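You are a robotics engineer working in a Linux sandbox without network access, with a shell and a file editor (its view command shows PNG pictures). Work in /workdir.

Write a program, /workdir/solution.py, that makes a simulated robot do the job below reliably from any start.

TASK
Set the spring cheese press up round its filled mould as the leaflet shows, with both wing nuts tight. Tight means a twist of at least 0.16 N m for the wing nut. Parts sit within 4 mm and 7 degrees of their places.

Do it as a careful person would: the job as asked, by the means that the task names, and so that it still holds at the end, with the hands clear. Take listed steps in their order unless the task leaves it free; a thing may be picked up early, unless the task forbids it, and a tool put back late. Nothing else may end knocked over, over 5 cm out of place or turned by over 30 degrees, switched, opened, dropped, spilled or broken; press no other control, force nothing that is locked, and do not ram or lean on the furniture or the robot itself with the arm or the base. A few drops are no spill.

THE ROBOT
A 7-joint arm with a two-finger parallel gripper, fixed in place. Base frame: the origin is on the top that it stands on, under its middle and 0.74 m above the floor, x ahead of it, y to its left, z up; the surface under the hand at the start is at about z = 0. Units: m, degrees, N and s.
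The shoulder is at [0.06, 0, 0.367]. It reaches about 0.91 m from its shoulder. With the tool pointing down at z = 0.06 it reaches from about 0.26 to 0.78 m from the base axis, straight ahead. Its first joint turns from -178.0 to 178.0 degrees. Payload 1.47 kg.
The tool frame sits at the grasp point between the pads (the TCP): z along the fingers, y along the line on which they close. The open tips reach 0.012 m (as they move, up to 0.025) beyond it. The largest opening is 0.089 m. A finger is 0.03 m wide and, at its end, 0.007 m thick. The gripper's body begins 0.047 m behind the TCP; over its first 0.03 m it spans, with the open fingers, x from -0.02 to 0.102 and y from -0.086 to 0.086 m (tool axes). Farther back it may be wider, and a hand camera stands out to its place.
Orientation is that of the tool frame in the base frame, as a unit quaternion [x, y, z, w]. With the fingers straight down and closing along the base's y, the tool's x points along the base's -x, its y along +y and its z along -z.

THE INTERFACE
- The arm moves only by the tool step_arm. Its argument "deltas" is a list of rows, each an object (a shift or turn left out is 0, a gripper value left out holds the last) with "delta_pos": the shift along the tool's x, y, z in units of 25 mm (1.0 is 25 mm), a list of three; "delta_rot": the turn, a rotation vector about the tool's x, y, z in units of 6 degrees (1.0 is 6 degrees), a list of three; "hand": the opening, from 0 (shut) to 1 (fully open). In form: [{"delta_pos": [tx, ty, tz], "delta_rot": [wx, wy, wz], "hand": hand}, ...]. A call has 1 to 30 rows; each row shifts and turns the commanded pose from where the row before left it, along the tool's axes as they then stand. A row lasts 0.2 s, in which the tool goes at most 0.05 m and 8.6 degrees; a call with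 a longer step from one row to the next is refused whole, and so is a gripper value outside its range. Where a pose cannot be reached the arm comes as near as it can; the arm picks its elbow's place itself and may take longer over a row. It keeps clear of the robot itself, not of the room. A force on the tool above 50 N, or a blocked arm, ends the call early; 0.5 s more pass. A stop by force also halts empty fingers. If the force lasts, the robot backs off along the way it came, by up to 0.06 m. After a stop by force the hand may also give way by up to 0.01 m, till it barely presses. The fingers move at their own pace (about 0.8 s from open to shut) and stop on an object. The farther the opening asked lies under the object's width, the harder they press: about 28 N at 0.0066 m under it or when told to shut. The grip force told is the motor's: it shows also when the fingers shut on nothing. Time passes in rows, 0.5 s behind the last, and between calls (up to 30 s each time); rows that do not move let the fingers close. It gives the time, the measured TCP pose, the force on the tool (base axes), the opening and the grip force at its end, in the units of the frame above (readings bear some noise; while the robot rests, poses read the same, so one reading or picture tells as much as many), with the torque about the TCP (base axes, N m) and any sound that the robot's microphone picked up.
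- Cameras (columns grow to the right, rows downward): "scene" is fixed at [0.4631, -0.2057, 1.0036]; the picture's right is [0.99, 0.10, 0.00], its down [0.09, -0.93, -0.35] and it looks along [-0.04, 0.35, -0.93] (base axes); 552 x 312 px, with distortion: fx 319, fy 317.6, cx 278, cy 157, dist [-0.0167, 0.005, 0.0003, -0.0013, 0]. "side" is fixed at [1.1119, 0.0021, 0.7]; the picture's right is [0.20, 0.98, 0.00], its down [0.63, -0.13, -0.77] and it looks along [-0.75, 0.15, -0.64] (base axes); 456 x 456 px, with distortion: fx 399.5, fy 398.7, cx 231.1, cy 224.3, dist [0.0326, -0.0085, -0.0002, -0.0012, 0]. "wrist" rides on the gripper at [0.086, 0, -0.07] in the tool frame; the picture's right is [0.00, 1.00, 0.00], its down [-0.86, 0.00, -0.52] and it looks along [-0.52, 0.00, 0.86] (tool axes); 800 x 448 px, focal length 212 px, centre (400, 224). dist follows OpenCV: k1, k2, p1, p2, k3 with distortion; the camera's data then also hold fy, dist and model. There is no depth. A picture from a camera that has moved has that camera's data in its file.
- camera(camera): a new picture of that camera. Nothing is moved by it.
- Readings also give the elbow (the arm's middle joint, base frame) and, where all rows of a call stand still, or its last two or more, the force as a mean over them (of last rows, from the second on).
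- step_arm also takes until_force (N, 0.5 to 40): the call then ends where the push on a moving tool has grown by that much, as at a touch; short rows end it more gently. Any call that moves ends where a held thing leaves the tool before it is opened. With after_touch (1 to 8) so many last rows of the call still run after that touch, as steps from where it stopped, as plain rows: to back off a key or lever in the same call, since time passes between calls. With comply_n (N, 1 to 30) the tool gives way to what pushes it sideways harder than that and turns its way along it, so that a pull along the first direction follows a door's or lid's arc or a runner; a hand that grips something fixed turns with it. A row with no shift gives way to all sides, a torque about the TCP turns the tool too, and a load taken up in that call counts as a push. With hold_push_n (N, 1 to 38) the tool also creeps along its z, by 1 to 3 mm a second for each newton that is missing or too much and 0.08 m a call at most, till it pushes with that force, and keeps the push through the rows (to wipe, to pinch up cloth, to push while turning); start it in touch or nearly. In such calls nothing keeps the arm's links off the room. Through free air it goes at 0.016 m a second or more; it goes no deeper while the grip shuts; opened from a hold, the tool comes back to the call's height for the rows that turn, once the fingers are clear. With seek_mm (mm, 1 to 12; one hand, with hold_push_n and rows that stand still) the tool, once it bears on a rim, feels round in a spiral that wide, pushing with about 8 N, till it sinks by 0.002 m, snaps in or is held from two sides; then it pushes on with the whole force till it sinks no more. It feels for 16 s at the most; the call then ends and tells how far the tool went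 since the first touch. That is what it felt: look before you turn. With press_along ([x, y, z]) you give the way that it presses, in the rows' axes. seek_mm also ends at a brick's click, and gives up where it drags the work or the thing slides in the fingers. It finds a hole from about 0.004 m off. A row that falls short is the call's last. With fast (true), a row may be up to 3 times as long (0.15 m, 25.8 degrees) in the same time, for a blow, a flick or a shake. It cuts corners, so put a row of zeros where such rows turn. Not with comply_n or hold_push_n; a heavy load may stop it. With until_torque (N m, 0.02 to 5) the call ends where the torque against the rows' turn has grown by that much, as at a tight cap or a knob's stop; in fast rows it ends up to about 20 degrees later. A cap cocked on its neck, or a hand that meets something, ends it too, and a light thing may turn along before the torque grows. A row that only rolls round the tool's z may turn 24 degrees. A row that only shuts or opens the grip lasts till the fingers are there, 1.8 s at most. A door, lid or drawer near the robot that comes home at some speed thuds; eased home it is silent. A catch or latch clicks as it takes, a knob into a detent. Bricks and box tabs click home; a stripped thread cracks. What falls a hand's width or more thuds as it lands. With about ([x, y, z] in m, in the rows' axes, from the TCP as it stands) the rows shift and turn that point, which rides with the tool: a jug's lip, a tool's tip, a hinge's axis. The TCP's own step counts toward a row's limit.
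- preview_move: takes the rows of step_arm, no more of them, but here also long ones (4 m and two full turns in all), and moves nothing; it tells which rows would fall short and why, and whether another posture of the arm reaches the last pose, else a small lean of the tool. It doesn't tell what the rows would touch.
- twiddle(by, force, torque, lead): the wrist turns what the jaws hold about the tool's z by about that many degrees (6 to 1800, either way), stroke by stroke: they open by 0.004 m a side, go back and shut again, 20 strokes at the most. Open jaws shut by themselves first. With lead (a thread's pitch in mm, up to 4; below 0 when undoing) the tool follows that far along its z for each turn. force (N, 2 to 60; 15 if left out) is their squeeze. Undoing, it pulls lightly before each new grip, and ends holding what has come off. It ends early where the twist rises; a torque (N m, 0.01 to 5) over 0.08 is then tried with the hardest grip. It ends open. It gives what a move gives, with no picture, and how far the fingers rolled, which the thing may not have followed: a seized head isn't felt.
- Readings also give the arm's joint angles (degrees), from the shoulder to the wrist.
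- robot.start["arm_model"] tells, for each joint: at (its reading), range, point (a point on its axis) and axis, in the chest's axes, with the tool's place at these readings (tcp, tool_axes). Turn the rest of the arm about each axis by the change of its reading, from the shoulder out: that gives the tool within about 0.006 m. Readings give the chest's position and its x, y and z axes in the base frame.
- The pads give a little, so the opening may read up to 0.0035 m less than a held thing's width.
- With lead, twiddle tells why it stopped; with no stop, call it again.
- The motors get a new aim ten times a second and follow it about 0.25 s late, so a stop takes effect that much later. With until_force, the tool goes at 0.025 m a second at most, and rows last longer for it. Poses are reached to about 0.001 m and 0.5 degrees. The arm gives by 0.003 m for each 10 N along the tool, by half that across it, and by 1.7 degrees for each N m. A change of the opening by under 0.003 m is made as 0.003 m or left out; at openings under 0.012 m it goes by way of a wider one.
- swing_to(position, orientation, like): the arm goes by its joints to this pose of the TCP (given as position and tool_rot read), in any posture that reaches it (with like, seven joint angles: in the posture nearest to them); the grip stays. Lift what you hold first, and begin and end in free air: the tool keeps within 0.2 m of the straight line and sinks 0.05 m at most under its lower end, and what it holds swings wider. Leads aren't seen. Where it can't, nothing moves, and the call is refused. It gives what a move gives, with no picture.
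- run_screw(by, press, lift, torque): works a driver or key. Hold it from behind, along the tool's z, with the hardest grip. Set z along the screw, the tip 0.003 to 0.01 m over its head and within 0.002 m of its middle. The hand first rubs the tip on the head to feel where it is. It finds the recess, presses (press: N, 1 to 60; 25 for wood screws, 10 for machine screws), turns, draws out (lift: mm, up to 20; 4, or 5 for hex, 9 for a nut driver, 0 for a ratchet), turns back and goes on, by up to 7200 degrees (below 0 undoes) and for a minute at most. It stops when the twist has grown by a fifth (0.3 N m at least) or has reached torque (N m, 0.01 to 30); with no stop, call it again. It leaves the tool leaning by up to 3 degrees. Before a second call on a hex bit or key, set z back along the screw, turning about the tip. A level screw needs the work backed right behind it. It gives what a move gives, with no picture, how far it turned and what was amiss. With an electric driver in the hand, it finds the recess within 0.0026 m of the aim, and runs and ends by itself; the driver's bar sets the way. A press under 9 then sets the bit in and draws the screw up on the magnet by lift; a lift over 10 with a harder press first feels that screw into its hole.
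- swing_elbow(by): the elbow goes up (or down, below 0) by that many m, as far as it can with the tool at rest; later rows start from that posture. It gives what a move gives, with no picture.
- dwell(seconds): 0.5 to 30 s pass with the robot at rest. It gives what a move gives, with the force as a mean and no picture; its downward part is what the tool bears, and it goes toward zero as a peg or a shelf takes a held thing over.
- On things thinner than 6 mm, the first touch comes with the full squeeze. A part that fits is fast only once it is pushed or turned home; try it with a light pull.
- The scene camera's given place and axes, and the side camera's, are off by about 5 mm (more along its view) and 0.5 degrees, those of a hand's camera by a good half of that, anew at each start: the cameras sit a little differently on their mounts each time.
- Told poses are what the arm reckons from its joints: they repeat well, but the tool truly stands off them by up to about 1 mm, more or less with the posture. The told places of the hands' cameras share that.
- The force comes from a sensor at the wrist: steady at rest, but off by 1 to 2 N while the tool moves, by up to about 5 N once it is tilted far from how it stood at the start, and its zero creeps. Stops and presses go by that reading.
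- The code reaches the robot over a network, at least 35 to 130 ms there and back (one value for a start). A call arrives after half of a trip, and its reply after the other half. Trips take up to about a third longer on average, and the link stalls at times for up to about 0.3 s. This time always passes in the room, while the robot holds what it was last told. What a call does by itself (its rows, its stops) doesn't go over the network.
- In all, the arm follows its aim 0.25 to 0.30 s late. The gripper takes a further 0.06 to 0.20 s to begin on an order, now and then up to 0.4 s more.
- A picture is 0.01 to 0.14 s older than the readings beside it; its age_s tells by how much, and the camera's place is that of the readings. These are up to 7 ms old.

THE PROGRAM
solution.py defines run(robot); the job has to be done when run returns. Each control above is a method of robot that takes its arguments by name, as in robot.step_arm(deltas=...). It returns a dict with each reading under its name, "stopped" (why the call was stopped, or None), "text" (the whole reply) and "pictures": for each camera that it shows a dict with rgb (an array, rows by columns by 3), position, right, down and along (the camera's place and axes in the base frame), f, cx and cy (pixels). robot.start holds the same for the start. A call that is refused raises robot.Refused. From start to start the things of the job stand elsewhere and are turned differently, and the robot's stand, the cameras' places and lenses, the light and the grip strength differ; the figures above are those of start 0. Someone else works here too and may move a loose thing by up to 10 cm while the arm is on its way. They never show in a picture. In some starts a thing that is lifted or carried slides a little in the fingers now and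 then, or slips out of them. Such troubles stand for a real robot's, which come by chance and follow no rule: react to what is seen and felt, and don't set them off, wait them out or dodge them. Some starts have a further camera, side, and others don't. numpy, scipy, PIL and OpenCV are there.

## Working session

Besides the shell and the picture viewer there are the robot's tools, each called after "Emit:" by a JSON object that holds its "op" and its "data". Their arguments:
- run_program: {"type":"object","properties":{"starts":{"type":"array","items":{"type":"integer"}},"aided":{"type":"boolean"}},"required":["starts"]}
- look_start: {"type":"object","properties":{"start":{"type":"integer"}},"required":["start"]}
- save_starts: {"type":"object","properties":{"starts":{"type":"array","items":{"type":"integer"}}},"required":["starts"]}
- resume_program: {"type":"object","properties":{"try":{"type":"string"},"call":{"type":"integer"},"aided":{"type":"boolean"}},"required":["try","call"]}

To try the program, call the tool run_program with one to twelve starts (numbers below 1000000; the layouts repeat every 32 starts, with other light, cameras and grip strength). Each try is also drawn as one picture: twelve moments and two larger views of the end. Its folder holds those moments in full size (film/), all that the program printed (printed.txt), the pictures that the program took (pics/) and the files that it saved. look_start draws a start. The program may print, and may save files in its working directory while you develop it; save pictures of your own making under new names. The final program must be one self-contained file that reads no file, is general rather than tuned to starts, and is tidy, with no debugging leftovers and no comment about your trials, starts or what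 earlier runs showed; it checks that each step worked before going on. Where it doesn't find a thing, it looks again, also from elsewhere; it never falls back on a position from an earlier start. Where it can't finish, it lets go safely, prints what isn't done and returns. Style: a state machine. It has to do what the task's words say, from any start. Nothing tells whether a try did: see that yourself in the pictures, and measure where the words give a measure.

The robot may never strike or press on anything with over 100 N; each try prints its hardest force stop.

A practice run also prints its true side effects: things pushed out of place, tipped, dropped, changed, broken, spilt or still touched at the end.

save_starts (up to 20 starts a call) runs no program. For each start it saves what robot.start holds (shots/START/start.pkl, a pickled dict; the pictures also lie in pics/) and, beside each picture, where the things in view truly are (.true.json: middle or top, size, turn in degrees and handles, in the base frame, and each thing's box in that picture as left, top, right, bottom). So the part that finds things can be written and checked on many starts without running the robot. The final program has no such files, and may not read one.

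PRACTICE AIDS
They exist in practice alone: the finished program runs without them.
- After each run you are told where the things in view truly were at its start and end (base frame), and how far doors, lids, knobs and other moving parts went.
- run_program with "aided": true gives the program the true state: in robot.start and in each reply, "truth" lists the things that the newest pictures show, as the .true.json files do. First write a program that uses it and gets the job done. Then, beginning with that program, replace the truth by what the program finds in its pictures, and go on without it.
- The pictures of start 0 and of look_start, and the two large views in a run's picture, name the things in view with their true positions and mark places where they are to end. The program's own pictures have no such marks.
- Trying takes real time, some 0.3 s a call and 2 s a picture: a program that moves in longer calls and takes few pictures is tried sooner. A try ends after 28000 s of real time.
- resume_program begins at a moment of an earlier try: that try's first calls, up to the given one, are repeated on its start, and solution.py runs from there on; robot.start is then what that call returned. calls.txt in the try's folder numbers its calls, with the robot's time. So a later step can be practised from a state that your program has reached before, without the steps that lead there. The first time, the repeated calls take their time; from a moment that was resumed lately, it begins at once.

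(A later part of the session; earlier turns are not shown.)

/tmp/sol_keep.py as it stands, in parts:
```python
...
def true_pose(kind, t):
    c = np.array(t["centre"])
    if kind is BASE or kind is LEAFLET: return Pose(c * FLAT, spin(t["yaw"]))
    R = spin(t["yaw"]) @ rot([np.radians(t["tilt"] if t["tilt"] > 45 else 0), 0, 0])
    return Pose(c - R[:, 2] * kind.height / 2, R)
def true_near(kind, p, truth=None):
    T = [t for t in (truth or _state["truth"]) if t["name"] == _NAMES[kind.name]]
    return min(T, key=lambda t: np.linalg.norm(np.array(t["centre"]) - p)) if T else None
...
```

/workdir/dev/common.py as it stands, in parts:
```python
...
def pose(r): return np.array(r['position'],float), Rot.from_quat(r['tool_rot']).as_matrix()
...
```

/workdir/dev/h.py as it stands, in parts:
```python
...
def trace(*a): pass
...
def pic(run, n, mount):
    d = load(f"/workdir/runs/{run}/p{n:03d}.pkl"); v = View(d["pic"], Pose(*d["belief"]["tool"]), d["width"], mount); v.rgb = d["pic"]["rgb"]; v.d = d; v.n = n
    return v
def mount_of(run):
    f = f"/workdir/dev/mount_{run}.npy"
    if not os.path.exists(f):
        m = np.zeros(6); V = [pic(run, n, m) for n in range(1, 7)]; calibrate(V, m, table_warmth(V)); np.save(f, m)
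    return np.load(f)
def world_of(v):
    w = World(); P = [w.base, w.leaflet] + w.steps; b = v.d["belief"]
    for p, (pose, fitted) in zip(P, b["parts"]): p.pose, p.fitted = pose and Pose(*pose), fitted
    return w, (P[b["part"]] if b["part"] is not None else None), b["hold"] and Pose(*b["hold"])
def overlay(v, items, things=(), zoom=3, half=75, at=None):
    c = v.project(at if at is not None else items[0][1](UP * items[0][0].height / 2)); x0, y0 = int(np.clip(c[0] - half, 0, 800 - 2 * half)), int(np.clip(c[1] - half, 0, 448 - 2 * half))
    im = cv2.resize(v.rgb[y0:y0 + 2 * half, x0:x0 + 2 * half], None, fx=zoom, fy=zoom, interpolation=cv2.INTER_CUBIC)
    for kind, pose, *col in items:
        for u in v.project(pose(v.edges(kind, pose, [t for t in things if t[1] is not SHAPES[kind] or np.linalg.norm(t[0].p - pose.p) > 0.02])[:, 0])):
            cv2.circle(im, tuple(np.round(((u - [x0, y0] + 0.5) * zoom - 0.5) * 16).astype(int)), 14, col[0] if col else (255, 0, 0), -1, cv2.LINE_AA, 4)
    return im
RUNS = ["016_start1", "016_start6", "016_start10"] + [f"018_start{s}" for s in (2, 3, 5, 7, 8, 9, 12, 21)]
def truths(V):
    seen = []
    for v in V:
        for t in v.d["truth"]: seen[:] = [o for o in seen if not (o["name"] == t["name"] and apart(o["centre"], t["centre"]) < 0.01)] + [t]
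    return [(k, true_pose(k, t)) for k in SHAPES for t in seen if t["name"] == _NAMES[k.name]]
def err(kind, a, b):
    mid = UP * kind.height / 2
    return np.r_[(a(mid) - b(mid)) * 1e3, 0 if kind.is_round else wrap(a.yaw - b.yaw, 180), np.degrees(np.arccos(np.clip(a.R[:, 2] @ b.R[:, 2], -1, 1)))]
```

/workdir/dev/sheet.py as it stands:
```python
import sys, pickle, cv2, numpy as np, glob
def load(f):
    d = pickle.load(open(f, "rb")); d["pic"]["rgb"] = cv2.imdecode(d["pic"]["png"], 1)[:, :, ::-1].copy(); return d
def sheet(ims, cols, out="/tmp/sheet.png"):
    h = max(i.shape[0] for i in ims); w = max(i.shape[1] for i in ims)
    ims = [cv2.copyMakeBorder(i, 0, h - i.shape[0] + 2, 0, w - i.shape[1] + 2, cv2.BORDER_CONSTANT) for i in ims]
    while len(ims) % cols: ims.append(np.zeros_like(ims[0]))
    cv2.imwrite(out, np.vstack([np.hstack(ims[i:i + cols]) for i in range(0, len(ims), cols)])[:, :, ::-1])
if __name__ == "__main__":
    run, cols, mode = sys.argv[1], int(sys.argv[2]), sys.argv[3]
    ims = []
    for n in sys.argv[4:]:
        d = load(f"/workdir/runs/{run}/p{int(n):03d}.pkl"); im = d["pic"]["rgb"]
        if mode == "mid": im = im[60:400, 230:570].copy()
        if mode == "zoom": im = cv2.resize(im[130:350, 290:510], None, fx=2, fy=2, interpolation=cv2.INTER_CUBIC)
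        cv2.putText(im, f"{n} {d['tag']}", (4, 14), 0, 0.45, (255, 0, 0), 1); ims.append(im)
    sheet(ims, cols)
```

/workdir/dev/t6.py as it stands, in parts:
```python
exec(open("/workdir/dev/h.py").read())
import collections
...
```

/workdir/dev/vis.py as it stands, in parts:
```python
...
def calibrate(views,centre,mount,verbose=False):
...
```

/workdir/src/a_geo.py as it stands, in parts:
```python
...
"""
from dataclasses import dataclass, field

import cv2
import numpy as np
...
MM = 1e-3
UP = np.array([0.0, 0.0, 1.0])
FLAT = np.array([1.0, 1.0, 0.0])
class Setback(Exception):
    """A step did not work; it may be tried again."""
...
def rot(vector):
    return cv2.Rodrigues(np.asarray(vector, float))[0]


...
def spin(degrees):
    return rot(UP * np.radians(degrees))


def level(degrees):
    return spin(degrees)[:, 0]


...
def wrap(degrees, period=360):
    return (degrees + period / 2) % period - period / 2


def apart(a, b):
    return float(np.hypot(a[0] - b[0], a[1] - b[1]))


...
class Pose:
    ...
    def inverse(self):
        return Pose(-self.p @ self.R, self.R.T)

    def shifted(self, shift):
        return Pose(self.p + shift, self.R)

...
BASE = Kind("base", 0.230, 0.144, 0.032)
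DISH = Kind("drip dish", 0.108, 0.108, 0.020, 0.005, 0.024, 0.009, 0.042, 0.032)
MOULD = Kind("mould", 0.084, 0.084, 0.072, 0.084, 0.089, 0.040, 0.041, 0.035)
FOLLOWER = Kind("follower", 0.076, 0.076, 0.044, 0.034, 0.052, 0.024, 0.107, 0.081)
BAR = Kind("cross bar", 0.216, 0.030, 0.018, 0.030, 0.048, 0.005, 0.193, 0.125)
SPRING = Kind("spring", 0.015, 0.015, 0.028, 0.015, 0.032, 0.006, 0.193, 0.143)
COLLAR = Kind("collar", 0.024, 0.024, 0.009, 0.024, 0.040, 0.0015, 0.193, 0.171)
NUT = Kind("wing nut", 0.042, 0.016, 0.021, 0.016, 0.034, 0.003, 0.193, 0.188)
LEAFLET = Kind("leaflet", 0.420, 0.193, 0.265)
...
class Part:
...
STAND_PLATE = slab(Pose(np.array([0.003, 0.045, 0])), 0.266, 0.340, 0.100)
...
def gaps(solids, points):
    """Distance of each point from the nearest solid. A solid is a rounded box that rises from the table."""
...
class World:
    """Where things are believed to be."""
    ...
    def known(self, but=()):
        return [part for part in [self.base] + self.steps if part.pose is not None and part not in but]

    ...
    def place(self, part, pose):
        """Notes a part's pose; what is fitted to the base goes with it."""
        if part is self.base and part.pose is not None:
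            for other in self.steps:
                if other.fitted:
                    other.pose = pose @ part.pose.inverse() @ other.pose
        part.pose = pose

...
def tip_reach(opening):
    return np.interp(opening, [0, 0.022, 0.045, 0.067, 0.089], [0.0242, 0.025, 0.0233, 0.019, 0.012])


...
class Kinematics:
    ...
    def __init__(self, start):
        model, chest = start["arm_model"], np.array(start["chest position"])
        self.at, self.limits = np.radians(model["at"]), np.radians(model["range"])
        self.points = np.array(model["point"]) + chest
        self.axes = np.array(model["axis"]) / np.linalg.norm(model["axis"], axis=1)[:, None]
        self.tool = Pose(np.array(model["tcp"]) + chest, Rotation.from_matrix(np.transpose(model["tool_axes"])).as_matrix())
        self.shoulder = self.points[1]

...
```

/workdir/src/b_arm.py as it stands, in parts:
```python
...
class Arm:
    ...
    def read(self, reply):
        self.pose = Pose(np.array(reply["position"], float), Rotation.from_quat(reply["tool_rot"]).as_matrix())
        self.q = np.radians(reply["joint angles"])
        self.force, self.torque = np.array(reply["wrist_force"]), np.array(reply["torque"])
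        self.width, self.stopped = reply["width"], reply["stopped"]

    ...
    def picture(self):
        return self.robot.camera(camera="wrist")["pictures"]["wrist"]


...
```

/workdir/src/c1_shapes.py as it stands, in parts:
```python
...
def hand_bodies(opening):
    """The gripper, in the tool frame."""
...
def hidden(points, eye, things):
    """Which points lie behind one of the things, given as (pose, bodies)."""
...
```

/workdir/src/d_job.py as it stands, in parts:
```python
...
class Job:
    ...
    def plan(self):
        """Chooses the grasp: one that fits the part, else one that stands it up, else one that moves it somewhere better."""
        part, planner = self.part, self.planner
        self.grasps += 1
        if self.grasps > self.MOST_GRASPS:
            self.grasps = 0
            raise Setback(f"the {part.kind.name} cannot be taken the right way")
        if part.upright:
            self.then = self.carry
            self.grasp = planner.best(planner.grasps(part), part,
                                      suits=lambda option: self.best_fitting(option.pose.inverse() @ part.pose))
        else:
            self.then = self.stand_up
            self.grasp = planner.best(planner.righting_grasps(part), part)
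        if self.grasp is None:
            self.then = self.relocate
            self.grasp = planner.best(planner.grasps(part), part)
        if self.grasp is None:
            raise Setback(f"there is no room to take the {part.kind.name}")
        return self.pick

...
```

```bash
cd /workdir; cat > src/c2_view.py <<'EOF'


# ---------------------------------------------------------------- pictures

def sample(image, pixels):
    pixels = np.asarray(pixels, np.float32)
    return cv2.remap(image, pixels.reshape(len(pixels), -1, 2), None, cv2.INTER_LINEAR).reshape(pixels.shape[:-1] + image.shape[2:])


def blur(image, sigma):
    return cv2.GaussianBlur(image, (0, 0), sigma)


def ramp(values, zero, one):
    return np.clip((values - zero) / (one - zero), 0, 1).astype(np.float32)


def surroundings(image):
    """The image without its small things."""
    coarse = ndimage.median_filter(cv2.resize(image, None, fx=0.25, fy=0.25, interpolation=cv2.INTER_AREA), 11)
    return cv2.resize(coarse, image.shape[::-1])


@dataclass
class Calibration:
    mount: np.ndarray = field(default_factory=lambda: np.zeros(6))    # the camera's true pose in its told frame
    warmth: float = 0.0      # of the table's colour
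    light: float = 0.0


class View:
    """A picture of the hand's camera."""

    def __init__(self, picture, tool, opening, calibration):
        axes = Rotation.from_matrix(np.transpose([picture["right"], picture["down"], picture["along"]])).as_matrix()
        self.told, self.calibration = Pose(np.array(picture["position"], float), axes), calibration
        self.focal, self.centre = picture["f"], np.array([picture["cx"], picture["cy"]]) - 0.5
        self.tool, self.in_the_way = tool, [(tool, hand_bodies(opening)), (Pose(np.zeros(3)), STAND_BODIES)]
        rgb = blur(picture["rgb"].astype(np.float32), 0.6)
        self.size = np.array(rgb.shape[1::-1])
        red, green, blue = np.log(rgb + 4).transpose(2, 0, 1)
        self.light, self.warmth = (red + green + blue) / 3, blur(red - (green + blue) / 2, 0.7)
        scale = 8 * (blur(rgb.mean(2), 6)[..., None] + 25)
        self.slopes = [cv2.Sobel(rgb, cv2.CV_32F, dx, 1 - dx) / scale for dx in (1, 0)]

    @property
    def camera(self):
        return self.told @ Pose(self.calibration.mount[:3], rot(self.calibration.mount[3:]))

    def project(self, points):
        local = self.camera.inverse()(points)
        return local[..., :2] / np.maximum(local[..., 2:], MM) * self.focal + self.centre

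    def on_table(self, pixels):
        camera = self.camera
        rays = np.c_[(pixels - self.centre) / self.focal, np.ones(len(pixels))] @ camera.R.T
        return camera.p - rays * camera.p[2] / np.minimum(rays[:, 2:], -1e-3)

    def shows(self, points, things):
        framed = (np.abs(self.project(points) - self.size / 2) < self.size / 2 - 4).all(1)
        return framed & ~hidden(points, self.camera.p, self.in_the_way + things)

    def open_table(self, things):
        """An image that is 1 where nothing stands between the camera and the table."""
        pixels = np.dstack(np.meshgrid(*(np.arange(1.5, size, 4) for size in self.size)))
        covered = hidden(self.on_table(pixels.reshape(-1, 2)), self.camera.p, self.in_the_way + things)
        clear = cv2.erode(1 - covered.reshape(pixels.shape[:2]).astype(np.float32), np.ones((2, 2)))
        return cv2.resize(clear, self.light.shape[::-1])

    def bare(self):
        """An image that is 1 where the colour is the table's, in light or shade."""
        return ramp(self.warmth - self.calibration.warmth, 0.19, 0.11) * ramp(self.light - self.calibration.light, 0.7, 0.5)

    def likeness(self, kind):
        """An image that is 1 where the colour suits a kind of part."""
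        warmer = self.warmth - self.calibration.warmth
        if kind in (BASE, FOLLOWER, BAR, NUT):
            return ramp(warmer, 0.25, 0.42)
        neutral = ramp(warmer, 0.52, 0.36)
        if kind is COLLAR:
            return neutral * ramp(warmer, 0.04, 0.12) * ramp(self.light - self.calibration.light, 0, -0.4)
        if kind is SPRING:
            sparkle = np.sqrt(blur((self.light - blur(self.light, 2)) ** 2, 2))
            return neutral * ramp(warmer, 0.04, 0.14) * ramp(sparkle, 0.03, 0.08)
        return neutral * (1 - self.bare())

    def edges(self, kind, pose, things):
        """The edge points of a part that show in this picture, in the part's frame."""
        edges = np.vstack([edge for body in SHAPES[kind] for edge in body.edges(pose.inverse()(self.camera.p))])
        return edges[self.shows(pose(edges[:, 0]), [(pose, SHAPES[kind]), *things])]

    def normals(self, points, directions):
        """Where edge points lie in the picture, and the way across the edge there."""
        pixels = self.project(points)
        along = self.project(points + directions * 0.1 * MM) - pixels
        return pixels, along[..., ::-1] * [1, -1] / (np.linalg.norm(along, axis=-1, keepdims=True) + 1e-9)

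    def contrast(self, pixels, normals):
        """How sharply the colour changes across an edge, and not along it."""
        dx, dy = (sample(slope, pixels) for slope in self.slopes)
        nx, ny = normals[..., :1].astype(np.float32), normals[..., 1:].astype(np.float32)
        across, along = np.linalg.norm(dx * nx + dy * ny, axis=-1), np.linalg.norm(dx * ny - dy * nx, axis=-1)
        return np.maximum(across - 0.5 * along, 0)


def belief(contrast):
    return contrast ** 2 / (contrast ** 2 + 0.04 ** 2)


class Fit:
    """Fits a part's edges to pictures.

    The part may shift along and turn about given axes, by about spread (three lengths, three angles)."""
    STEPS = np.arange(-4, 4.1, 0.5)

    def __init__(self, kind, prior, axes, spread, views, things):
        self.kind, self.prior, self.axes, self.views, self.things = kind, prior, axes, views, things
        self.spread = np.r_[spread[:3], np.radians(spread[3:])]
        self.pivot = prior(UP * kind.height / 2)
        self.pose, self.quality = prior, 0.0

    def moved(self, changes):
        """Places and axes of the part after changes (m, 6), which are in units of the spread."""
        changes = changes * self.spread
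        turns = Rotation.from_rotvec(changes[:, 3:] @ self.axes.T).as_matrix()
        return self.pivot + changes[:, :3] @ self.axes.T + turns @ (self.prior.p - self.pivot), turns @ self.prior.R

    def posed(self, change):
        places, axes = self.moved(change[None])
        return Pose(places[0], axes[0])

    def seen(self, change):
        sights = [(view, view.edges(self.kind, self.posed(change), self.things)) for view in self.views]
        return [(view, edges) for view, edges in sights if len(edges) > 8]

    def drawn(self, view, edges, changes):
        places, axes = self.moved(changes)
        return view.normals(edges[:, 0] @ axes.transpose(0, 2, 1) + places[:, None], edges[:, 1] @ axes.transpose(0, 2, 1))

    def refine(self, change, sights):
        """Pulls the edge points to the nearest edges in the pictures. Returns the change and the share that met one."""
        for reach in (2.5, 2, 1.5, 1.2, 1, 1):
            rows, misses, weights = [], [], []
            for view, edges in sights:
                pixels, normals = self.drawn(view, edges, change + np.vstack([np.zeros(6), 1e-3 * np.eye(6)]))
                rows.append(((pixels[1:] - pixels[0]) * normals[0]).sum(-1).T / 1e-3)
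                across = normals[0][:, None]
                profile = view.contrast(pixels[0][:, None] + across * self.STEPS[:, None], across)
                left, here, right = profile[:, :-2], profile[:, 1:-1], profile[:, 2:]
                peaks = self.STEPS[1:-1] + 0.25 * (right - left) / np.maximum(2 * here - left - right, 1e-6)
                worth = ((here >= left) & (here > right)) * belief(here) / (1 + (peaks / reach) ** 2) ** 2
                best = np.arange(len(edges)), worth.argmax(1)
                misses.append(peaks[best] * (worth[best] > 0))
                weights.append(worth[best])
            J, miss, weight = np.vstack(rows), np.concatenate(misses), np.concatenate(weights)
            trust = weight * 150 / len(weight)
            change = change + np.linalg.solve(J.T * trust @ J + np.eye(6), J.T * trust @ miss - change)
        return change, weight.sum() / (len(weight) + 10)

    def filled(self):
        """The share of the part's outline that is filled with its colour."""
        points = self.pose(np.vstack([body.core for body in SHAPES[self.kind][:1 if self.kind is BASE else None]]))
        shares = [sample(view.likeness(self.kind), view.project(points))[view.shows(points, self.things)] for view in self.views]
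        return np.concatenate(shares + [[0]]).mean()

    def solve(self, tries):
        """Tries poses at random within the spread, and refines the best of them."""
        sights = self.seen(np.zeros(6))
        if not sights:
            return self
        changes = np.random.default_rng(0).normal(size=(tries, 6)) * np.linspace(0, 1.3, tries)[:, None] ** 0.5
        stride = 1 + sum(len(edges) for _, edges in sights) // 150
        scores = np.hstack([belief(view.contrast(*self.drawn(view, edges[::stride], changes))) for view, edges in sights]).mean(1)
        found = [self.refine(change, sights) for change in changes[[0, *np.argsort(-scores)[:1 + tries // 400]]]]
        change = max(found, key=lambda result: result[1] - 0.004 * result[0] @ result[0])[0]
        sights = self.seen(change)
        if sights:
            change, met = self.refine(change, sights)
            self.pose = self.posed(change)
            self.met, self.fill = met, self.filled()
            self.quality = met * self.fill
        return self
EOF
python3 - <<'EOF'
s = open("/workdir/src/c2_view.py").read()
s = s.replace("    def likeness(self, kind):", "    @lru_cache(maxsize=8)\n    def likeness(self, kind):")
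open("/workdir/src/c2_view.py", "w").write(s)
s = open("/workdir/src/a_geo.py").read()
s = s.replace("from dataclasses import dataclass, field\n", "from dataclasses import dataclass, field\nfrom functools import lru_cache\n")
open("/workdir/src/a_geo.py", "w").write(s)
EOF
sed -i 's/maxsize=8/maxsize=16/' src/c2_view.py
cat > src/c3_eyes.py <<'EOF'


# ---------------------------------------------------------------- finding things

def table_grid(cell):
    x, y = np.meshgrid(np.arange(-0.45, 1.05, cell), np.arange(-1, 1, cell))
    return np.dstack([x, y, 0 * x])


def learn_table_colour(views, calibration):
    """The table is the large thing in view with the coolest colour."""
    warmth, light = np.array([view.warmth for view in views]), np.array([view.light for view in views])
    counts, levels = np.histogram(warmth[light > 3.7], np.arange(-0.5, 0.3, 0.01))
    counts = ndimage.gaussian_filter1d(counts.astype(float), 1.5)
    peaks = (counts == ndimage.maximum_filter1d(counts, 5)) & (counts > 0.15 * counts.max())
    calibration.warmth = levels[np.argmax(peaks)] + 0.005
    calibration.light = np.median(light[np.abs(warmth - calibration.warmth) < 0.05])


def learn_mount(views, calibration):
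    """Finds how the camera sits on its mount: the table's grain must come out in the same place in all views."""
    cell = 1.5 * MM
    grid = table_grid(cell)
    for pyramid in (1, 0):
        tops = []
        for view in views:
            pixels, eye = view.project(grid), view.camera.p
            table = cv2.erode((blur(view.warmth, 1.3) < calibration.warmth + 0.1).astype(np.float32), np.ones((5, 5)))
            good = ((sample(table, pixels) > 0.99) & (np.linalg.norm(grid - eye, axis=2) < 1.7 * eye[2])).astype(np.float32)
            light = sample(view.light, pixels) * good
            fine, coarse = (blur(light, sigma) / (blur(good, sigma) + 1e-4) for sigma in (1, 4))
            tops.append(((128 + 127 * np.tanh(15 * (fine - coarse) * good)).astype(np.uint8),
                         cv2.erode(good.astype(np.uint8), np.ones((25, 25)))))
        matches = []
        for i, j in zip(*np.tril_indices(len(views), -1)):
            spots = cv2.goodFeaturesToTrack(tops[i][0], 60, 0.02, 15, mask=tops[i][1] & tops[j][1], blockSize=15)
            if spots is not None:
                others, found, _ = cv2.calcOpticalFlowPyrLK(tops[i][0], tops[j][0], spots, None, winSize=(31, 31), maxLevel=pyramid)
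                matches.append([(view, view.project(grid[0, 0] + np.insert(cells[found > 0], 2, 0, axis=1) * cell))
                                for view, cells in ((views[i], spots), (views[j], others))])

        def misses(mount):
            calibration.mount = mount
            offsets = [(a.on_table(in_a) - b.on_table(in_b))[:, :2].ravel() for (a, in_a), (b, in_b) in matches]
            return np.concatenate(offsets + [mount[:3] * 0.2, mount[3:] * 0.1]) / MM

        calibration.mount = optimize.least_squares(misses, calibration.mount, loss="cauchy", f_scale=0.7, x_scale=MM).x


class Chart:
    """The table from above, put together from several views."""
    CELL = 3 * MM

    def __init__(self, views):
        self.views, self.grid = views, table_grid(self.CELL)
        shown = self.weights(0, []) > 0
        self.bare = (self.layers(0, View.bare) * shown).max(0)
        self.covered = shown.any(0) * (1 - self.bare)

    def layers(self, height, image_of):
        return np.array([sample(image_of(view), view.project(self.grid + UP * height)) for view in self.views])

    def weights(self, height, things):
        """How well each view shows each cell."""
        slants = np.array([np.linalg.norm(self.grid - view.camera.p, axis=2) / view.camera.p[2] for view in self.views])
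        return (self.layers(height, lambda view: view.open_table(things)) > 0.9) * ramp(slants, 2.6, 1.3)

    def peaks(self, scores, count):
        rows, columns = np.nonzero((scores == ndimage.maximum_filter(scores, 9)) & (scores > 0))
        order = np.argsort(-scores[rows, columns])[:count]
        return list(zip(rows[order], columns[order]))

    def footprints(self, kind, solids):
        """Likely poses of a large part, with their scores: the table is covered under it and bare round it."""
        size = np.arange(-90, 91) * self.CELL
        cells = np.dstack([*np.meshgrid(size, size), np.zeros((len(size), len(size)))])
        yaws = [0] if kind.is_round else np.arange(0, 360 if kind is LEAFLET else 180, 4)
        scores = []
        for yaw in yaws:
            gap = gaps(Part(kind, Pose(np.zeros(3), spin(yaw))).solids()[:1], cells - UP)
            inside, band = (gap < -2 * MM) & (gap > -0.04), (gap > 4 * MM) & (gap < 0.016)
            zones = [(self.covered, inside), (self.bare, band)]
            if kind is LEAFLET:
                depth = cells @ level(yaw + 90) + kind.width / 2
                zones = [(self.covered, inside & (depth < 0.05)), (self.bare, band & (depth < 0)),
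                         (self.bare, band & (depth > 0) & (depth < 0.04))]
            scores.append(np.prod([cv2.filter2D(image, -1, zone / zone.sum()) for image, zone in zones], 0))
        best, turns = np.max(scores, 0) * (gaps(solids, self.grid) > 0.01), np.argmax(scores, 0)
        return [(best[cell], [Pose(self.grid[cell], spin(yaws[turns[cell]]))]) for cell in self.peaks(best, 5)]

    def cue(self, kind, view):
        """Where a view shows a spot like a small part: brass for a nut, dark for a collar, sparkling for a spring."""
        dark = ramp(surroundings(view.light) - view.light, 0.15, 0.5)
        grey = ramp(view.warmth - surroundings(view.warmth), 0.03, 0.14)
        return blur(view.likeness(kind) * {NUT: 1, COLLAR: dark, SPRING: grey * (1 - dark)}[kind], 1)

    def spots(self, kind, solids, things):
        """Likely places of a small part, with their scores and the poses that it may have there."""
        height = min(kind.height, kind.width) / 2
        weights = self.weights(height, things)
        cue = (self.layers(height, lambda view: self.cue(kind, view)) * weights).sum(0) / (weights.sum(0) + 0.5)
        scores = (blur(cue, 1.5) - blur(cue, 6)) * (blur(self.bare, 10) > 0.5) * (gaps(solids, self.grid) > 4 * MM)
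        resting = [Pose(np.zeros(3), spin(yaw)) for yaw in ((0,) if kind.is_round else range(0, 180, 45))]
        lying = Pose(np.array([0, kind.height, kind.width]) / 2, rot([np.pi / 2, 0, 0]))
        resting += [Pose(np.zeros(3), spin(yaw)) @ lying for yaw in range(0, {NUT: 360, SPRING: 180, COLLAR: 0}[kind], 45)]
        return [(scores[cell], [pose.shifted(self.grid[cell]) for pose in resting]) for cell in self.peaks(scores, 6)]


class Eyes:
    """Finds the parts in pictures and notes their poses in the world."""
    LEAST_QUALITY = 0.3

    def __init__(self, arm, world):
        self.arm, self.world, self.calibration = arm, world, Calibration()

    def look(self):
        return View(self.arm.picture(), self.arm.pose, self.arm.width, self.calibration)

    def placed(self, but=()):
        return [part for part in self.world.known() + [self.world.leaflet] if part.pose is not None and part not in but]

    def things(self, but=()):
        return [(part.pose, SHAPES[part.kind]) for part in self.placed(but)]

    def fit(self, part, prior, views, shift, turn, lift=0.3 * MM, tries=600):
        """Fits a resting part that may be off its prior pose by a shift, a turn round the upright, and a lift."""
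        turn = 0 if part.kind.is_round and prior.lean < 20 else turn
        lean = np.degrees(lift / part.kind.length)
        return Fit(part.kind, prior, np.eye(3), (shift, shift, lift, lean, lean, turn), views, self.things([part])).solve(tries)

    def guesses(self, part, chart):
        solids = [STAND_PLATE] + [solid for other in self.placed() for solid in other.solids()]
        return chart.footprints(part.kind, solids) if part.kind.width > 0.025 else chart.spots(part.kind, solids, self.things())
EOF
python3 - <<'EOF'
s = open("/workdir/dev/h.py").read()
s = s.replace("""        m = np.zeros(6); V = [pic(run, n, m) for n in range(1, 7)]; calibrate(V, m, table_warmth(V)); np.save(f, m)
    return np.load(f)""", """        m = Calibration(); V = [pic(run, n, m) for n in range(1, 7)]; learn_table_colour(V, m); learn_mount(V, m); np.save(f, np.r_[m.mount, m.warmth, m.light])
    a = np.load(f); return Calibration(a[:6], a[6], a[7])""")
open("/workdir/dev/h.py", "w").write(s)
EOF
rm dev/mount_*.npy
cat > dev/t7.py <<'EOF'
exec(open("/workdir/dev/h.py").read())
for run in RUNS[int(sys.argv[1])::2]:
    m = mount_of(run); V = [pic(run, n, m) for n in range(1, 7)]; T = truths(V); w = World(); E = Eyes(None, w)
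    C = Chart(V); print(run)
    for k in (BASE, LEAFLET, BAR, FOLLOWER, DISH, MOULD, NUT, COLLAR, SPRING):
        parts = [p for p in [w.base, w.leaflet] + w.steps if p.kind is k]; true = [p for kk, p in T if kk is k]; t = time.time(); out = []; bad = []
        for sc, group in E.guesses(parts[0], C):
            F = sorted([E.fit(parts[0], g, V, 0.008 if k.width > 0.025 else 0.004, 3 if k.width > 0.025 else 15) for g in group], key=lambda f: -f.quality); f = F[0]
            e = min((err(k, f.pose, p) for p in true), key=lambda e: np.hypot(e[0], e[1]))
            other = [g.quality for g in F if (g.pose.lean < 20) != (f.pose.lean < 20)]
            if np.hypot(e[0], e[1]) < 20: out.append(f"{sc:.2f}/{f.quality:.2f}({np.hypot(e[0], e[1]):.0f},{e[4]:.0f}{',alt%.2f' % other[0] if other else ''})")
            else: bad.append((f.quality, sc))
        b = max(bad, key=lambda b: b[0] * b[1]); print(f" | {k.name[-4:]}", *out, f"~{b[1]:.2f}/{b[0]:.2f} {max(bad)[0]:.2f}", end="")
        for p, tp in zip(parts, true): p.pose = tp
    print()
EOF
export OMP_NUM_THREADS=1 OPENBLAS_NUM_THREADS=1; (python3 dev/t7.py 0 > /tmp/o0 2>&1 &  python3 dev/t7.py 1 > /tmp/o1 2>&1; wait); cat /tmp/o0 /tmp/o1
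```

```text
016_start1
 | base 0.94/0.47(0,0) ~0.50/0.11 0.11 | flet 0.99/0.35(3,0) ~0.43/0.06 0.06 |  bar 1.00/0.72(1,0) ~0.45/0.29 0.29 | ower 0.95/0.67(1,0) ~0.94/0.06 0.06 | dish 0.78/0.63(0,0) ~0.69/0.15 0.20 | ould 0.92/0.74(1,0) ~0.66/0.16 0.16 |  nut 0.57/0.58(1,1,alt0.26) 0.56/0.54(2,1,alt0.25) ~0.25/0.24 0.29 | llar 0.65/0.71(1,0) 0.63/0.71(1,0) ~0.49/0.23 0.23 | ring 0.49/0.43(2,0,alt0.26) 0.40/0.49(1,0,alt0.28) ~0.17/0.10 0.12
016_start10
 | base 0.92/0.55(1,0) ~0.50/0.12 0.12 | flet 0.93/0.35(3,0) ~0.54/0.19 0.21 |  bar 0.97/0.81(1,0) ~0.45/0.26 0.26 | ower 0.99/0.67(1,0) ~0.97/0.05 0.05 | dish 0.92/0.58(1,0) ~0.56/0.22 0.22 | ould 0.96/0.74(2,0) ~0.73/0.15 0.17 |  nut 0.58/0.57(2,0,alt0.32) 0.57/0.58(1,1,alt0.28) ~0.17/0.18 0.18 | llar 0.63/0.75(1,0) 0.58/0.63(0,0) ~0.44/0.21 0.21 | ring 0.42/0.54(1,0,alt0.27) 0.40/0.47(0,0,alt0.21) ~0.19/0.12 0.12
018_start3
 | base 0.98/0.51(1,0) ~0.49/0.08 0.08 | flet 0.92/0.35(4,0) ~0.48/0.11 0.11 |  bar 0.99/0.72(1,0) ~0.45/0.32 0.32 | ower 0.96/0.62(1,0) ~0.87/0.05 0.05 | dish 0.93/0.49(2,0) ~0.55/0.18 0.18 | ould 0.89/0.60(2,0) ~0.47/0.16 0.16 |  nut 0.59/0.52(1,0,alt0.25) 0.59/0.47(1,0,alt0.22) ~0.16/0.20 0.20 | llar 0.67/0.65(1,0) 0.63/0.62(1,0) ~0.34/0.16 0.17 | ring 0.43/0.42(2,0,alt0.18) 0.42/0.41(2,0,alt0.16) ~0.11/0.23 0.23
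018_start7
 | base 0.93/0.49(1,0) ~0.50/0.10 0.10 | flet 0.95/0.32(1,0) ~0.55/0.22 0.22 |  bar 1.00/0.69(1,0) ~0.45/0.24 0.24 | ower 1.00/0.57(0,0) ~0.87/0.04 0.04 | dish 0.63/0.56(1,0) ~0.61/0.24 0.24 | ould 0.93/0.68(2,0) ~0.55/0.16 0.16 |  nut 0.58/0.44(1,2,alt0.28) 0.57/0.50(2,3,alt0.23) ~0.10/0.20 0.20 | llar 0.63/0.56(1,0) 0.63/0.60(1,0) ~0.47/0.28 0.28 | ring 0.50/0.35(1,0,alt0.30) 0.44/0.43(1,0,alt0.20) ~0.26/0.30 0.33
018_start9
 | base 0.92/0.43(1,0) ~0.49/0.12 0.12 | flet 0.81/0.33(3,0) ~0.50/0.46 0.46 |  bar 0.96/0.71(2,0) ~0.48/0.01 0.01 | ower 0.99/0.62(3,0) ~0.88/0.02 0.02 | dish 0.99/0.58(1,0) ~0.70/0.19 0.22 | ould 0.93/0.67(0,0) ~0.75/0.18 0.18 |  nut 0.58/0.52(1,1,alt0.25) 0.57/0.52(3,2,alt0.26) ~0.28/0.17 0.19 | llar 0.64/0.64(2,0) 0.61/0.68(1,0) ~0.47/0.22 0.22 | ring 0.48/0.41(2,0,alt0.23) 0.44/0.45(2,0,alt0.20) ~0.17/0.08 0.09
018_start21
 | base 0.96/0.49(1,0) ~0.52/0.11 0.11 | flet 0.94/0.32(5,0) ~0.49/0.01 0.01 |  bar 0.93/0.63(2,0) ~0.50/0.01 0.01 | ower 0.98/0.59(2,0) ~0.69/0.07 0.07 | dish 0.81/0.43(3,0) ~0.69/0.21 0.21 | ould 0.81/0.56(1,0) ~0.74/0.13 0.13 |  nut 0.59/0.54(1,2,alt0.24) 0.57/0.53(2,2,alt0.26) ~0.30/0.30 0.30 | llar 0.66/0.61(2,0) 0.57/0.55(1,0) ~0.44/0.17 0.17 | ring 0.44/0.42(3,0,alt0.20) 0.40/0.41(2,0,alt0.18) ~0.16/0.31 0.31
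016_start6
 | base 0.91/0.46(2,0) ~0.52/0.15 0.15 | flet 0.83/0.31(1,0) ~0.51/0.13 0.13 |  bar 0.98/0.71(1,0) ~0.53/0.23 0.23 | ower 0.93/0.58(2,0) ~0.49/0.17 0.17 | dish 0.78/0.44(0,0) ~0.58/0.19 0.19 | ould 0.95/0.56(1,0) ~0.48/0.15 0.15 |  nut 0.56/0.45(1,2,alt0.19) 0.55/0.50(0,1,alt0.21) ~0.19/0.16 0.16 | llar 0.65/0.53(2,0) 0.63/0.52(2,0) ~0.50/0.17 0.17 | ring 0.50/0.36(3,0,alt0.25) 0.40/0.37(2,0,alt0.17) ~0.13/0.29 0.29
018_start2
 | base 0.95/0.54(0,0) ~0.51/0.11 0.11 | flet 0.88/0.35(5,0) ~0.53/0.20 0.20 |  bar 1.00/0.72(0,0) ~0.45/0.28 0.28 | ower 0.98/0.66(1,0) ~0.92/0.07 0.07 | dish 0.82/0.62(1,0) ~0.60/0.23 0.23 | ould 0.96/0.73(1,0) ~0.55/0.17 0.17 |  nut 0.59/0.58(0,0,alt0.26) 0.58/0.57(0,2,alt0.25) ~0.17/0.16 0.16 | llar 0.59/0.71(0,0) 0.59/0.71(1,0) ~0.51/0.20 0.26 | ring 0.48/0.48(0,0,alt0.23) 0.48/0.51(1,0,alt0.22) ~0.14/0.28 0.28
018_start5
 | base 0.91/0.53(1,0) ~0.49/0.12 0.12 | flet 0.95/0.36(7,0) ~0.55/0.10 0.10 |  bar 0.96/0.74(1,0) ~0.51/0.19 0.19 | ower 0.99/0.66(1,0) ~0.61/0.10 0.10 | dish 0.74/0.69(0,0) ~0.70/0.24 0.24 | ould 0.68/0.68(1,0) ~0.45/0.16 0.16 |  nut 0.57/0.55(1,1,alt0.31) 0.57/0.54(2,1,alt0.24) ~0.23/0.26 0.26 | llar 0.65/0.77(1,0) 0.61/0.64(1,0) ~0.43/0.26 0.26 | ring 0.39/0.50(1,0,alt0.26) 0.35/0.51(1,0,alt0.28) ~0.17/0.14 0.14
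018_start8
 | base 0.91/0.51(2,0) ~0.50/0.11 0.11 | flet 0.95/0.31(1,0) ~0.48/0.11 0.11 |  bar 0.99/0.79(1,0) ~0.46/0.00 0.00 | ower 0.98/0.66(3,0) ~0.88/0.06 0.06 | dish 0.81/0.60(1,0) ~0.66/0.19 0.22 | ould 0.88/0.72(2,0) ~0.75/0.22 0.22 |  nut 0.58/0.60(2,0,alt0.26) 0.58/0.55(2,1,alt0.22) ~0.22/0.17 0.17 | llar 0.64/0.76(2,0) 0.59/0.67(1,0) ~0.47/0.18 0.18 | ring 0.44/0.55(2,0,alt0.25) 0.38/0.52(2,0,alt0.21) ~0.19/0.12 0.12
018_start12
 | base 0.93/0.54(1,0) ~0.58/0.19 0.19 | flet 0.73/0.36(6,0) ~0.58/0.27 0.27 |  bar 0.95/0.75(1,0) ~0.57/0.21 0.21 | ower 1.00/0.71(1,0) ~0.51/0.03 0.03 | dish 0.88/0.63(1,0) ~0.61/0.24 0.24 | ould 0.73/0.73(1,0) ~0.67/0.17 0.17 |  nut 0.54/0.53(1,0,alt0.24) 0.54/0.62(1,1,alt0.39) ~0.23/0.25 0.25 | llar 0.66/0.76(1,0) 0.66/0.78(1,0) ~0.44/0.18 0.18 | ring 0.35/0.53(1,1,alt0.25) 0.31/0.44(2,1,alt0.22) ~0.15/0.26 0.26
```

```bash
cd /workdir; python3 - <<'EOF'
s = open("src/c2_view.py").read()
s = s.replace('''    The part may shift along and turn about given axes, by about spread (three lengths, three angles)."""''', '''    The part may shift along and turn about the axes of a frame, by about spread (three lengths, three angles)."""''')
s = s.replace('''kind, prior, axes, spread, views, things):
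        self.kind, self.prior, self.axes, self.views, self.things = kind, prior, axes, views, things
        self.spread = np.r_[spread[:3], np.radians(spread[3:])]
        self.pivot = prior(UP * kind.height / 2)
''', '''kind, prior, frame, spread, views, things):
        self.kind, self.prior, self.frame, self.views, self.things = kind, prior, frame, views, things
        self.spread = np.r_[spread[:3], np.radians(spread[3:])]
''')
s = s.replace('''changes[:, 3:] @ self.axes.T''', '''changes[:, 3:] @ self.frame.R.T''')
s = s.replace('''self.pivot + changes[:, :3] @ self.axes.T + turns @ (self.prior.p - self.pivot)''', '''self.frame(changes[:, :3]) + turns @ (self.prior.p - self.frame.p)''')
open("src/c2_view.py", "w").write(s)
s = open("src/c3_eyes.py").read()
s = s.replace("scores = (blur(cue, 1.5) - blur(cue, 6)) *", "scores = 1.7 * (blur(cue, 1.5) - blur(cue, 6)) *")
s = s[:s.index("class Eyes")] + '''class Eyes:
    """Finds the parts in pictures and notes their poses in the world."""
    LEAST_QUALITY, LEAST_MERIT = 0.25, 0.17

    def __init__(self, arm, world):
        self.arm, self.world, self.calibration = arm, world, Calibration()

    def look(self):
        return View(self.arm.picture(), self.arm.pose, self.arm.width, self.calibration)

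    def calibrate(self, views):
        learn_table_colour(views, self.calibration)
        learn_mount(views, self.calibration)

    def placed(self, but=()):
        return [part for part in self.world.known() + [self.world.leaflet] if part.pose is not None and part not in but]

    def things(self, but=()):
        return [(part.pose, SHAPES[part.kind]) for part in self.placed(but)]

    def fit(self, part, prior, views, shift, turn, lift=0.3 * MM, tries=600):
        """Fits a resting part that may be off its prior pose by a shift, a turn round the upright, and a lift."""
        turn = 0 if part.kind.is_round and prior.lean < 20 else turn
        lean = np.degrees(lift / max(part.kind.length, 0.06))
        frame = Pose(prior(UP * part.kind.height / 2))
        return Fit(part.kind, prior, frame, (shift, shift, lift, lean, lean, turn), views, self.things([part])).solve(tries)

    def candidates(self, part, chart):
        """Poses that a part may have on the table, the likeliest first."""
        others = self.placed([part] + self.world.steps * (part is self.world.base))
        solids = [STAND_PLATE] + [solid for other in others for solid in other.solids()]
        large = part.kind.width > 0.025
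        found = []
        for score, priors in chart.footprints(part.kind, solids) if large else chart.spots(part.kind, solids, self.things()):
            fits = [self.fit(part, prior, chart.views, *((8 * MM, 3) if large else (4 * MM, 15))) for prior in priors]
            fit = max(fits, key=lambda fit: fit.quality)
            found.append((score * fit.quality, fit.pose))
        trace("  CANDIDATES", part.kind.name, [round(float(merit), 2) for merit, _ in found])
        return [pose for merit, pose in sorted(found, key=lambda entry: -entry[0]) if merit > self.LEAST_MERIT]

    def search(self, views):
        """Finds the base, the leaflet and the loose parts, the large ones first, and the bare spots between them."""
        world, chart = self.world, Chart(views)
        loose = [part for part in world.steps if not part.fitted]
        for part in loose:
            part.pose = None
        for part in (world.base, world.leaflet):
            for pose in self.candidates(part, chart)[:1]:
                turned = part.kind is BASE and part.pose is not None and abs(wrap(pose.yaw - part.pose.yaw)) > 90
                world.place(part, pose @ Pose(np.zeros(3), spin(180 * turned)))
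        for kind in (BAR, FOLLOWER, DISH, MOULD, NUT, COLLAR, SPRING):
            parts = [part for part in loose if part.kind is kind]
            poses = self.candidates(parts[0], chart) if parts else []
            for part in parts:
                part.pose = poses[0] if poses else None
                poses = [pose for pose in poses if apart(Part(kind, pose).middle, part.middle) > 0.014]
        known = gaps([STAND_PLATE] + [solid for part in self.placed() for solid in part.solids()], chart.grid) < 0.03
        margin = ndimage.distance_transform_edt((blur(chart.bare, 2) > 0.5) | known) * chart.CELL
        spots = np.dstack([chart.grid, margin])[::10, ::10].reshape(-1, 4)
        world.bare_spots = spots[spots[:, 3] > 0.05]

    def find_on_press(self, part, priors, views):
        """Looks for a part that is not on the table at the given poses."""
        fit = max((self.fit(part, prior, views, 4 * MM, 15, 3 * MM) for prior in priors), key=lambda fit: fit.quality)
        trace("  PRESS", part.kind.name, fit.quality)
        if fit.quality > self.LEAST_QUALITY:
            part.pose = fit.pose

    def find(self, part, view):
        """Fits a part close to where it is believed to be."""
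        lift = 2 * MM if part.pose.p[2] > 0.02 else 0.3 * MM
        shift, turn = (2 * MM, 1) if part.kind is BASE else (5 * MM, 4 if part.kind is BAR else 10)
        self.last = fit = self.fit(part, part.pose, [view], shift, turn, lift, 2000)
        if fit.quality < self.LEAST_QUALITY:
            raise Setback(f"the {part.kind.name} is not where it was")
        self.world.place(part, fit.pose)

    def in_hand(self, part, hold, view):
        """The held part's pose in the tool frame; it may have slid or turned between the pads."""
        frame = view.tool @ Pose(UP * 0.015)
        spread = (2 * MM, 0.6 * MM, 3 * MM, 1.5, 3, 2 if part.kind is DISH else 1)
        self.last = fit = Fit(part.kind, view.tool @ hold, frame, spread, [view], self.things([part])).solve(3000)
        view.in_the_way.append((fit.pose, SHAPES[part.kind]))
        return view.tool.inverse() @ fit.pose
'''
open("src/c3_eyes.py", "w").write(s)
EOF
cat > dev/t8.py <<'EOF'
exec(open("/workdir/dev/h.py").read())
rng = np.random.default_rng(0); res = {}; want = sys.argv[1].split(",")
for run in RUNS[int(sys.argv[2])::2]:
    m = mount_of(run)
    for f in sorted(glob.glob(f"runs/{run}/p*.pkl")):
        tag = pickle.load(open(f, "rb"))["tag"]; n = int(f[-7:-4])
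        if tag.split()[0] not in want: continue
        v = pic(run, n, m); w, part, hold = world_of(v); E = Eyes(None, w); E.calibration = m; k = part.kind
        if tag.startswith(("pick", "stand_up", "relocate")):
            t = true_near(k, part.middle, v.d["truth"])
            if t is None: print(run, n, tag, "no truth"); continue
            tp = true_pose(k, t); moved = apart(tp.p, part.pose.p) > 0.02
            part.pose = Pose(part.pose.p + rng.normal(size=3) * FLAT * 0.002, spin(rng.normal() * 2) @ part.pose.R); pr = part.pose
            try: E.find(part, v)
            except Setback: pass
            f1 = E.last; e = err(k, f1.pose, tp)
            if moved: print(run, n, tag, "moved", round(f1.quality, 2))
            else: res.setdefault((k.name, tp.lean > 20), []).append((run, n, np.r_[np.hypot(e[0], e[1]), e[3], f1.quality, f1.met, f1.fill]))
            a = level(rng.random() * 360) * 0.07; part.pose = pr.shifted(a)
            try: E.find(part, v)
            except Setback: pass
            res.setdefault((k.name, "absent"), []).append((run, n, np.r_[0, 0, E.last.quality, 0, 0]))
pickle.dump(res, open(f"/tmp/res{sys.argv[2]}.pkl", "wb"))
EOF
cat > dev/rep.py <<'EOF'
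import pickle, numpy as np, sys
np.set_printoptions(precision=2, suppress=True, linewidth=200)
res = {}
for i in (0, 1):
    for k, v in pickle.load(open(f"/tmp/res{i}.pkl", "rb")).items(): res.setdefault(k, []).extend(v)
col = int(sys.argv[1])
for k, v in res.items():
    a = np.array([x[2] for x in v]); print(k, len(a), "min", a.min(0), "med", np.median(a, 0), "max", a.max(0), "sd", a.std(0) if len(sys.argv) > 2 else "", "worst", v[np.argmax(np.abs(a[:, 0]))][:2], v[np.argmin(a[:, col])][:2], v[np.argmax(a[:, col])][:2])
EOF
export OMP_NUM_THREADS=1 OPENBLAS_NUM_THREADS=1; time (python3 dev/t8.py pick,stand_up,relocate 0 > /tmp/o0 2>&1 &  python3 dev/t8.py pick,stand_up,relocate 1 > /tmp/o1 2>&1; wait); cat /tmp/o0 /tmp/o1; python3 dev/rep.py 2
```

```text
018_start9 13 pick mould moved 0.08
018_start5 8 pick drip dish moved 0.01
018_start12 80 pick wing nut moved 0.0
('drip dish', np.False_) 27 min [0.07 0.   0.45 0.48 0.92] med [1.16 0.   0.64 0.64 0.99] max [2.22 0.   0.77 0.78 0.99] sd  worst ('018_start3', 7) ('018_start7', 8) ('018_start5', 17)
('drip dish', 'absent') 28 min [0. 0. 0. 0. 0.] med [0.   0.   0.02 0.   0.  ] max [0.   0.   0.16 0.   0.  ] sd  worst ('016_start1', 7) ('016_start1', 7) ('018_start5', 8)
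('mould', np.False_) 23 min [0.65 0.   0.61 0.64 0.89] med [1.2  0.   0.75 0.8  0.96] max [2.43 0.   0.82 0.87 0.97] sd  worst ('016_start10', 13) ('016_start6', 13) ('018_start8', 12)
('mould', 'absent') 24 min [0. 0. 0. 0. 0.] med [0.   0.   0.03 0.   0.  ] max [0.   0.   0.12 0.   0.  ] sd  worst ('016_start1', 12) ('018_start5', 31) ('018_start2', 13)
('follower', np.False_) 22 min [0.4  0.   0.41 0.41 1.  ] med [1.26 0.   0.57 0.57 1.  ] max [3.05 0.   0.7  0.7  1.  ] sd  worst ('018_start21', 18) ('016_start6', 18) ('018_start12', 25)
('follower', 'absent') 22 min [0. 0. 0. 0. 0.] med [0. 0. 0. 0. 0.] max [0.   0.   0.03 0.   0.  ] sd  worst ('016_start1', 17) ('016_start1', 18) ('018_start5', 44)
('cross bar', np.False_) 22 min [ 0.05 -0.35  0.69  0.73  0.94] med [1.21 0.01 0.78 0.83 0.94] max [2.35 0.41 0.82 0.88 0.94] sd  worst ('018_start21', 22) ('016_start6', 22) ('018_start5', 48)
('cross bar', 'absent') 22 min [0. 0. 0. 0. 0.] med [0. 0. 0. 0. 0.] max [0.   0.   0.45 0.   0.  ] sd  worst ('016_start1', 22) ('016_start1', 22) ('018_start5', 48)
('spring', np.False_) 42 min [0.45 0.   0.26 0.29 0.87] med [1.44 0.   0.42 0.44 0.96] max [5.46 0.   0.57 0.59 0.98] sd  worst ('018_start3', 33) ('016_start6', 33) ('018_start12', 51)
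('spring', 'absent') 42 min [0. 0. 0. 0. 0.] med [0. 0. 0. 0. 0.] max [0.   0.   0.35 0.   0.  ] sd  worst ('016_start1', 27) ('016_start1', 27) ('018_start5', 53)
('collar', np.False_) 40 min [0.16 0.   0.46 0.46 0.95] med [1.05 0.   0.65 0.66 0.98] max [2.88 0.   0.73 0.74 0.99] sd  worst ('018_start21', 43) ('016_start6', 38) ('018_start5', 68)
('collar', 'absent') 40 min [0. 0. 0. 0. 0.] med [0. 0. 0. 0. 0.] max [0.   0.   0.13 0.   0.  ] sd  worst ('016_start1', 37) ('016_start1', 37) ('018_start8', 42)
('wing nut', np.True_) 63 min [  0.29 -11.68   0.29   0.3    0.9 ] med [1.01 0.28 0.48 0.49 0.99] max [3.1  6.65 0.59 0.6  0.99] sd  worst ('018_start3', 49) ('016_start6', 67) ('018_start8', 47)
('wing nut', 'absent') 124 min [0. 0. 0. 0. 0.] med [0. 0. 0. 0. 0.] max [0.   0.   0.09 0.   0.  ] sd  worst ('016_start1', 47) ('016_start1', 47) ('018_start5', 93)
('wing nut', np.False_) 60 min [ 0.11 -0.93  0.34  0.46  0.63] med [ 1.32 -0.16  0.58  0.6   0.97] max [3.9  0.72 0.68 0.7  0.99] sd  worst ('018_start21', 62) ('018_start7', 51) ('018_start5', 95)
real	0m36.518s
user	0m49.925s
sys	0m2.888s
```

```bash
cd /workdir; cat > dev/t9.py <<'EOF'
exec(open("/workdir/dev/h.py").read())
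rng = np.random.default_rng(0); ims = []
for run, n in [("018_start3", 33), ("018_start3", 32), ("016_start6", 33), ("016_start6", 28), ("018_start12", 51), ("018_start8", 28), ("018_start3", 49), ("016_start6", 67), ("018_start21", 62), ("018_start7", 51)]:
    m = mount_of(run); v = pic(run, n, m); w, part, hold = world_of(v); E = Eyes(None, w); E.calibration = m; k = part.kind
    tp = true_pose(k, true_near(k, part.middle, v.d["truth"]))
    try: E.find(part, v)
    except Setback: pass
    im = overlay(v, [(k, E.last.pose)], zoom=4, half=40); cv2.putText(im, f"{run} {n} {E.last.quality:.2f} {err(k, E.last.pose, tp)[:4]}", (2, 12), 0, 0.36, (255, 255, 0)); ims.append(im)
sheet(ims, 5)
EOF
python3 dev/t9.py
```

```text
(no output)
```

View /tmp/sheet.png

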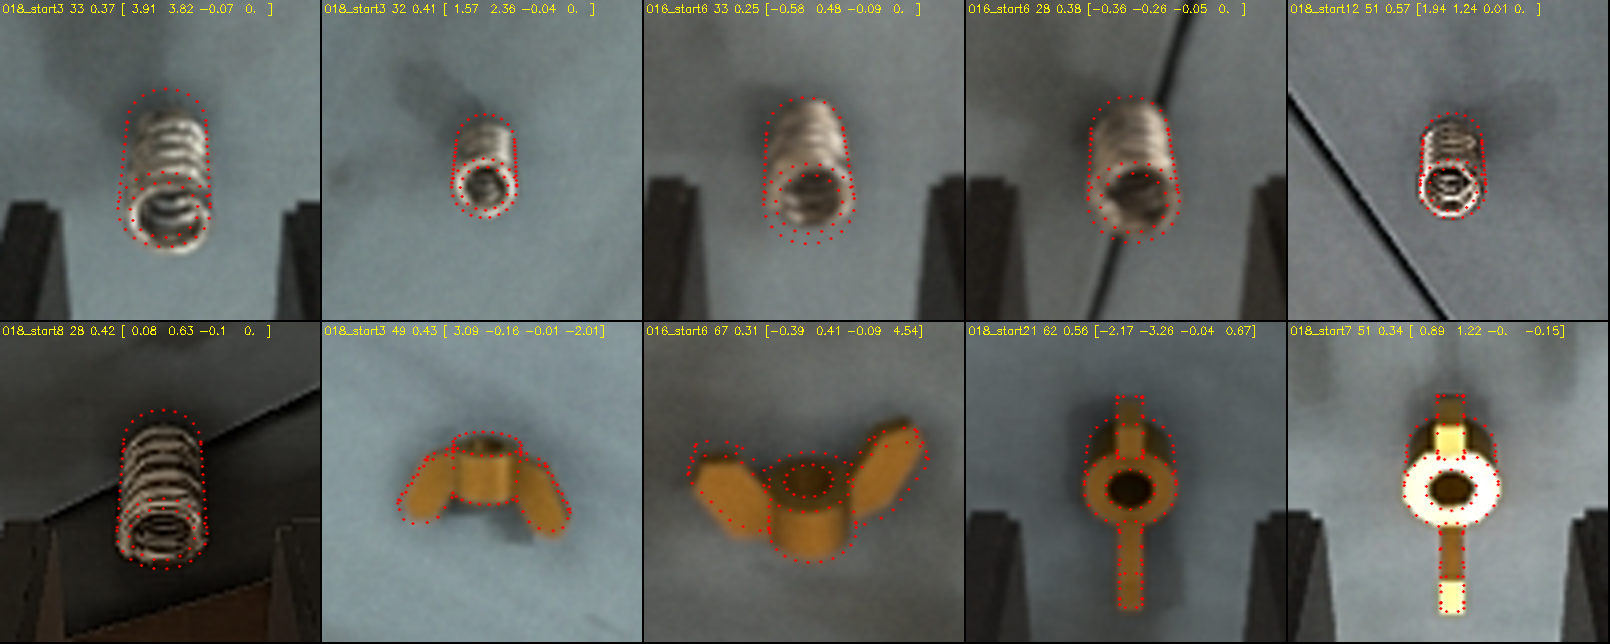

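```bash
cd /workdir; cat > dev/t10.py <<'EOF'
exec(open("/workdir/dev/h.py").read())
ims = []
for run in ("018_start21", "018_start3", "018_start8", "018_start12"):
    m = mount_of(run); V = [pic(run, n, m) for n in range(1, 7)]; print(run, m.mount * [1e3, 1e3, 1e3, 57.3, 57.3, 57.3], V[0].d["width"])
    rgb = np.median([v.rgb for v in V], 0).astype(np.float32); rgb = (255 * (rgb / 255) ** 0.55).astype(np.uint8); v = V[2]
    for side in (-1, 1):
        w = v.d["width"]; tip = tip_reach(w); c = v.project(v.tool([0, side * (w / 2 + 0.004), tip - 0.012])); x0, y0 = (c - [33, 44]).astype(int); z = 6
        im = cv2.resize(rgb[y0:y0 + 100, x0:x0 + 66], None, fx=z, fy=z, interpolation=cv2.INTER_CUBIC)
        for x in (-0.015, 0.015):
            for y in (0, 0.007):
                for dz in (0, -0.01, -0.02, -0.03):
                    u = v.project(v.tool([x, side * (w / 2 + y), tip + dz])); cv2.circle(im, tuple(np.round(((u - [x0, y0] + 0.5) * z - 0.5) * 16).astype(int)), 32, (255, 0, 0) if y == 0 else (0, 255, 0), -1, cv2.LINE_AA, 4)
        ims.append(im)
sheet(ims, 4)
EOF
python3 dev/t10.py
```

```text
018_start21 [-3.33 -2.2  -5.07 -0.15  0.17 -0.18] 0.0888
018_start3 [ 1.23  3.49 -5.19  0.16  0.09 -0.11] 0.0888
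018_start8 [-0.75 -1.68 -6.42 -0.21  0.03  0.18] 0.0889
018_start12 [-0.13 -1.05 -1.25  0.22  0.12  0.11] 0.0887
```

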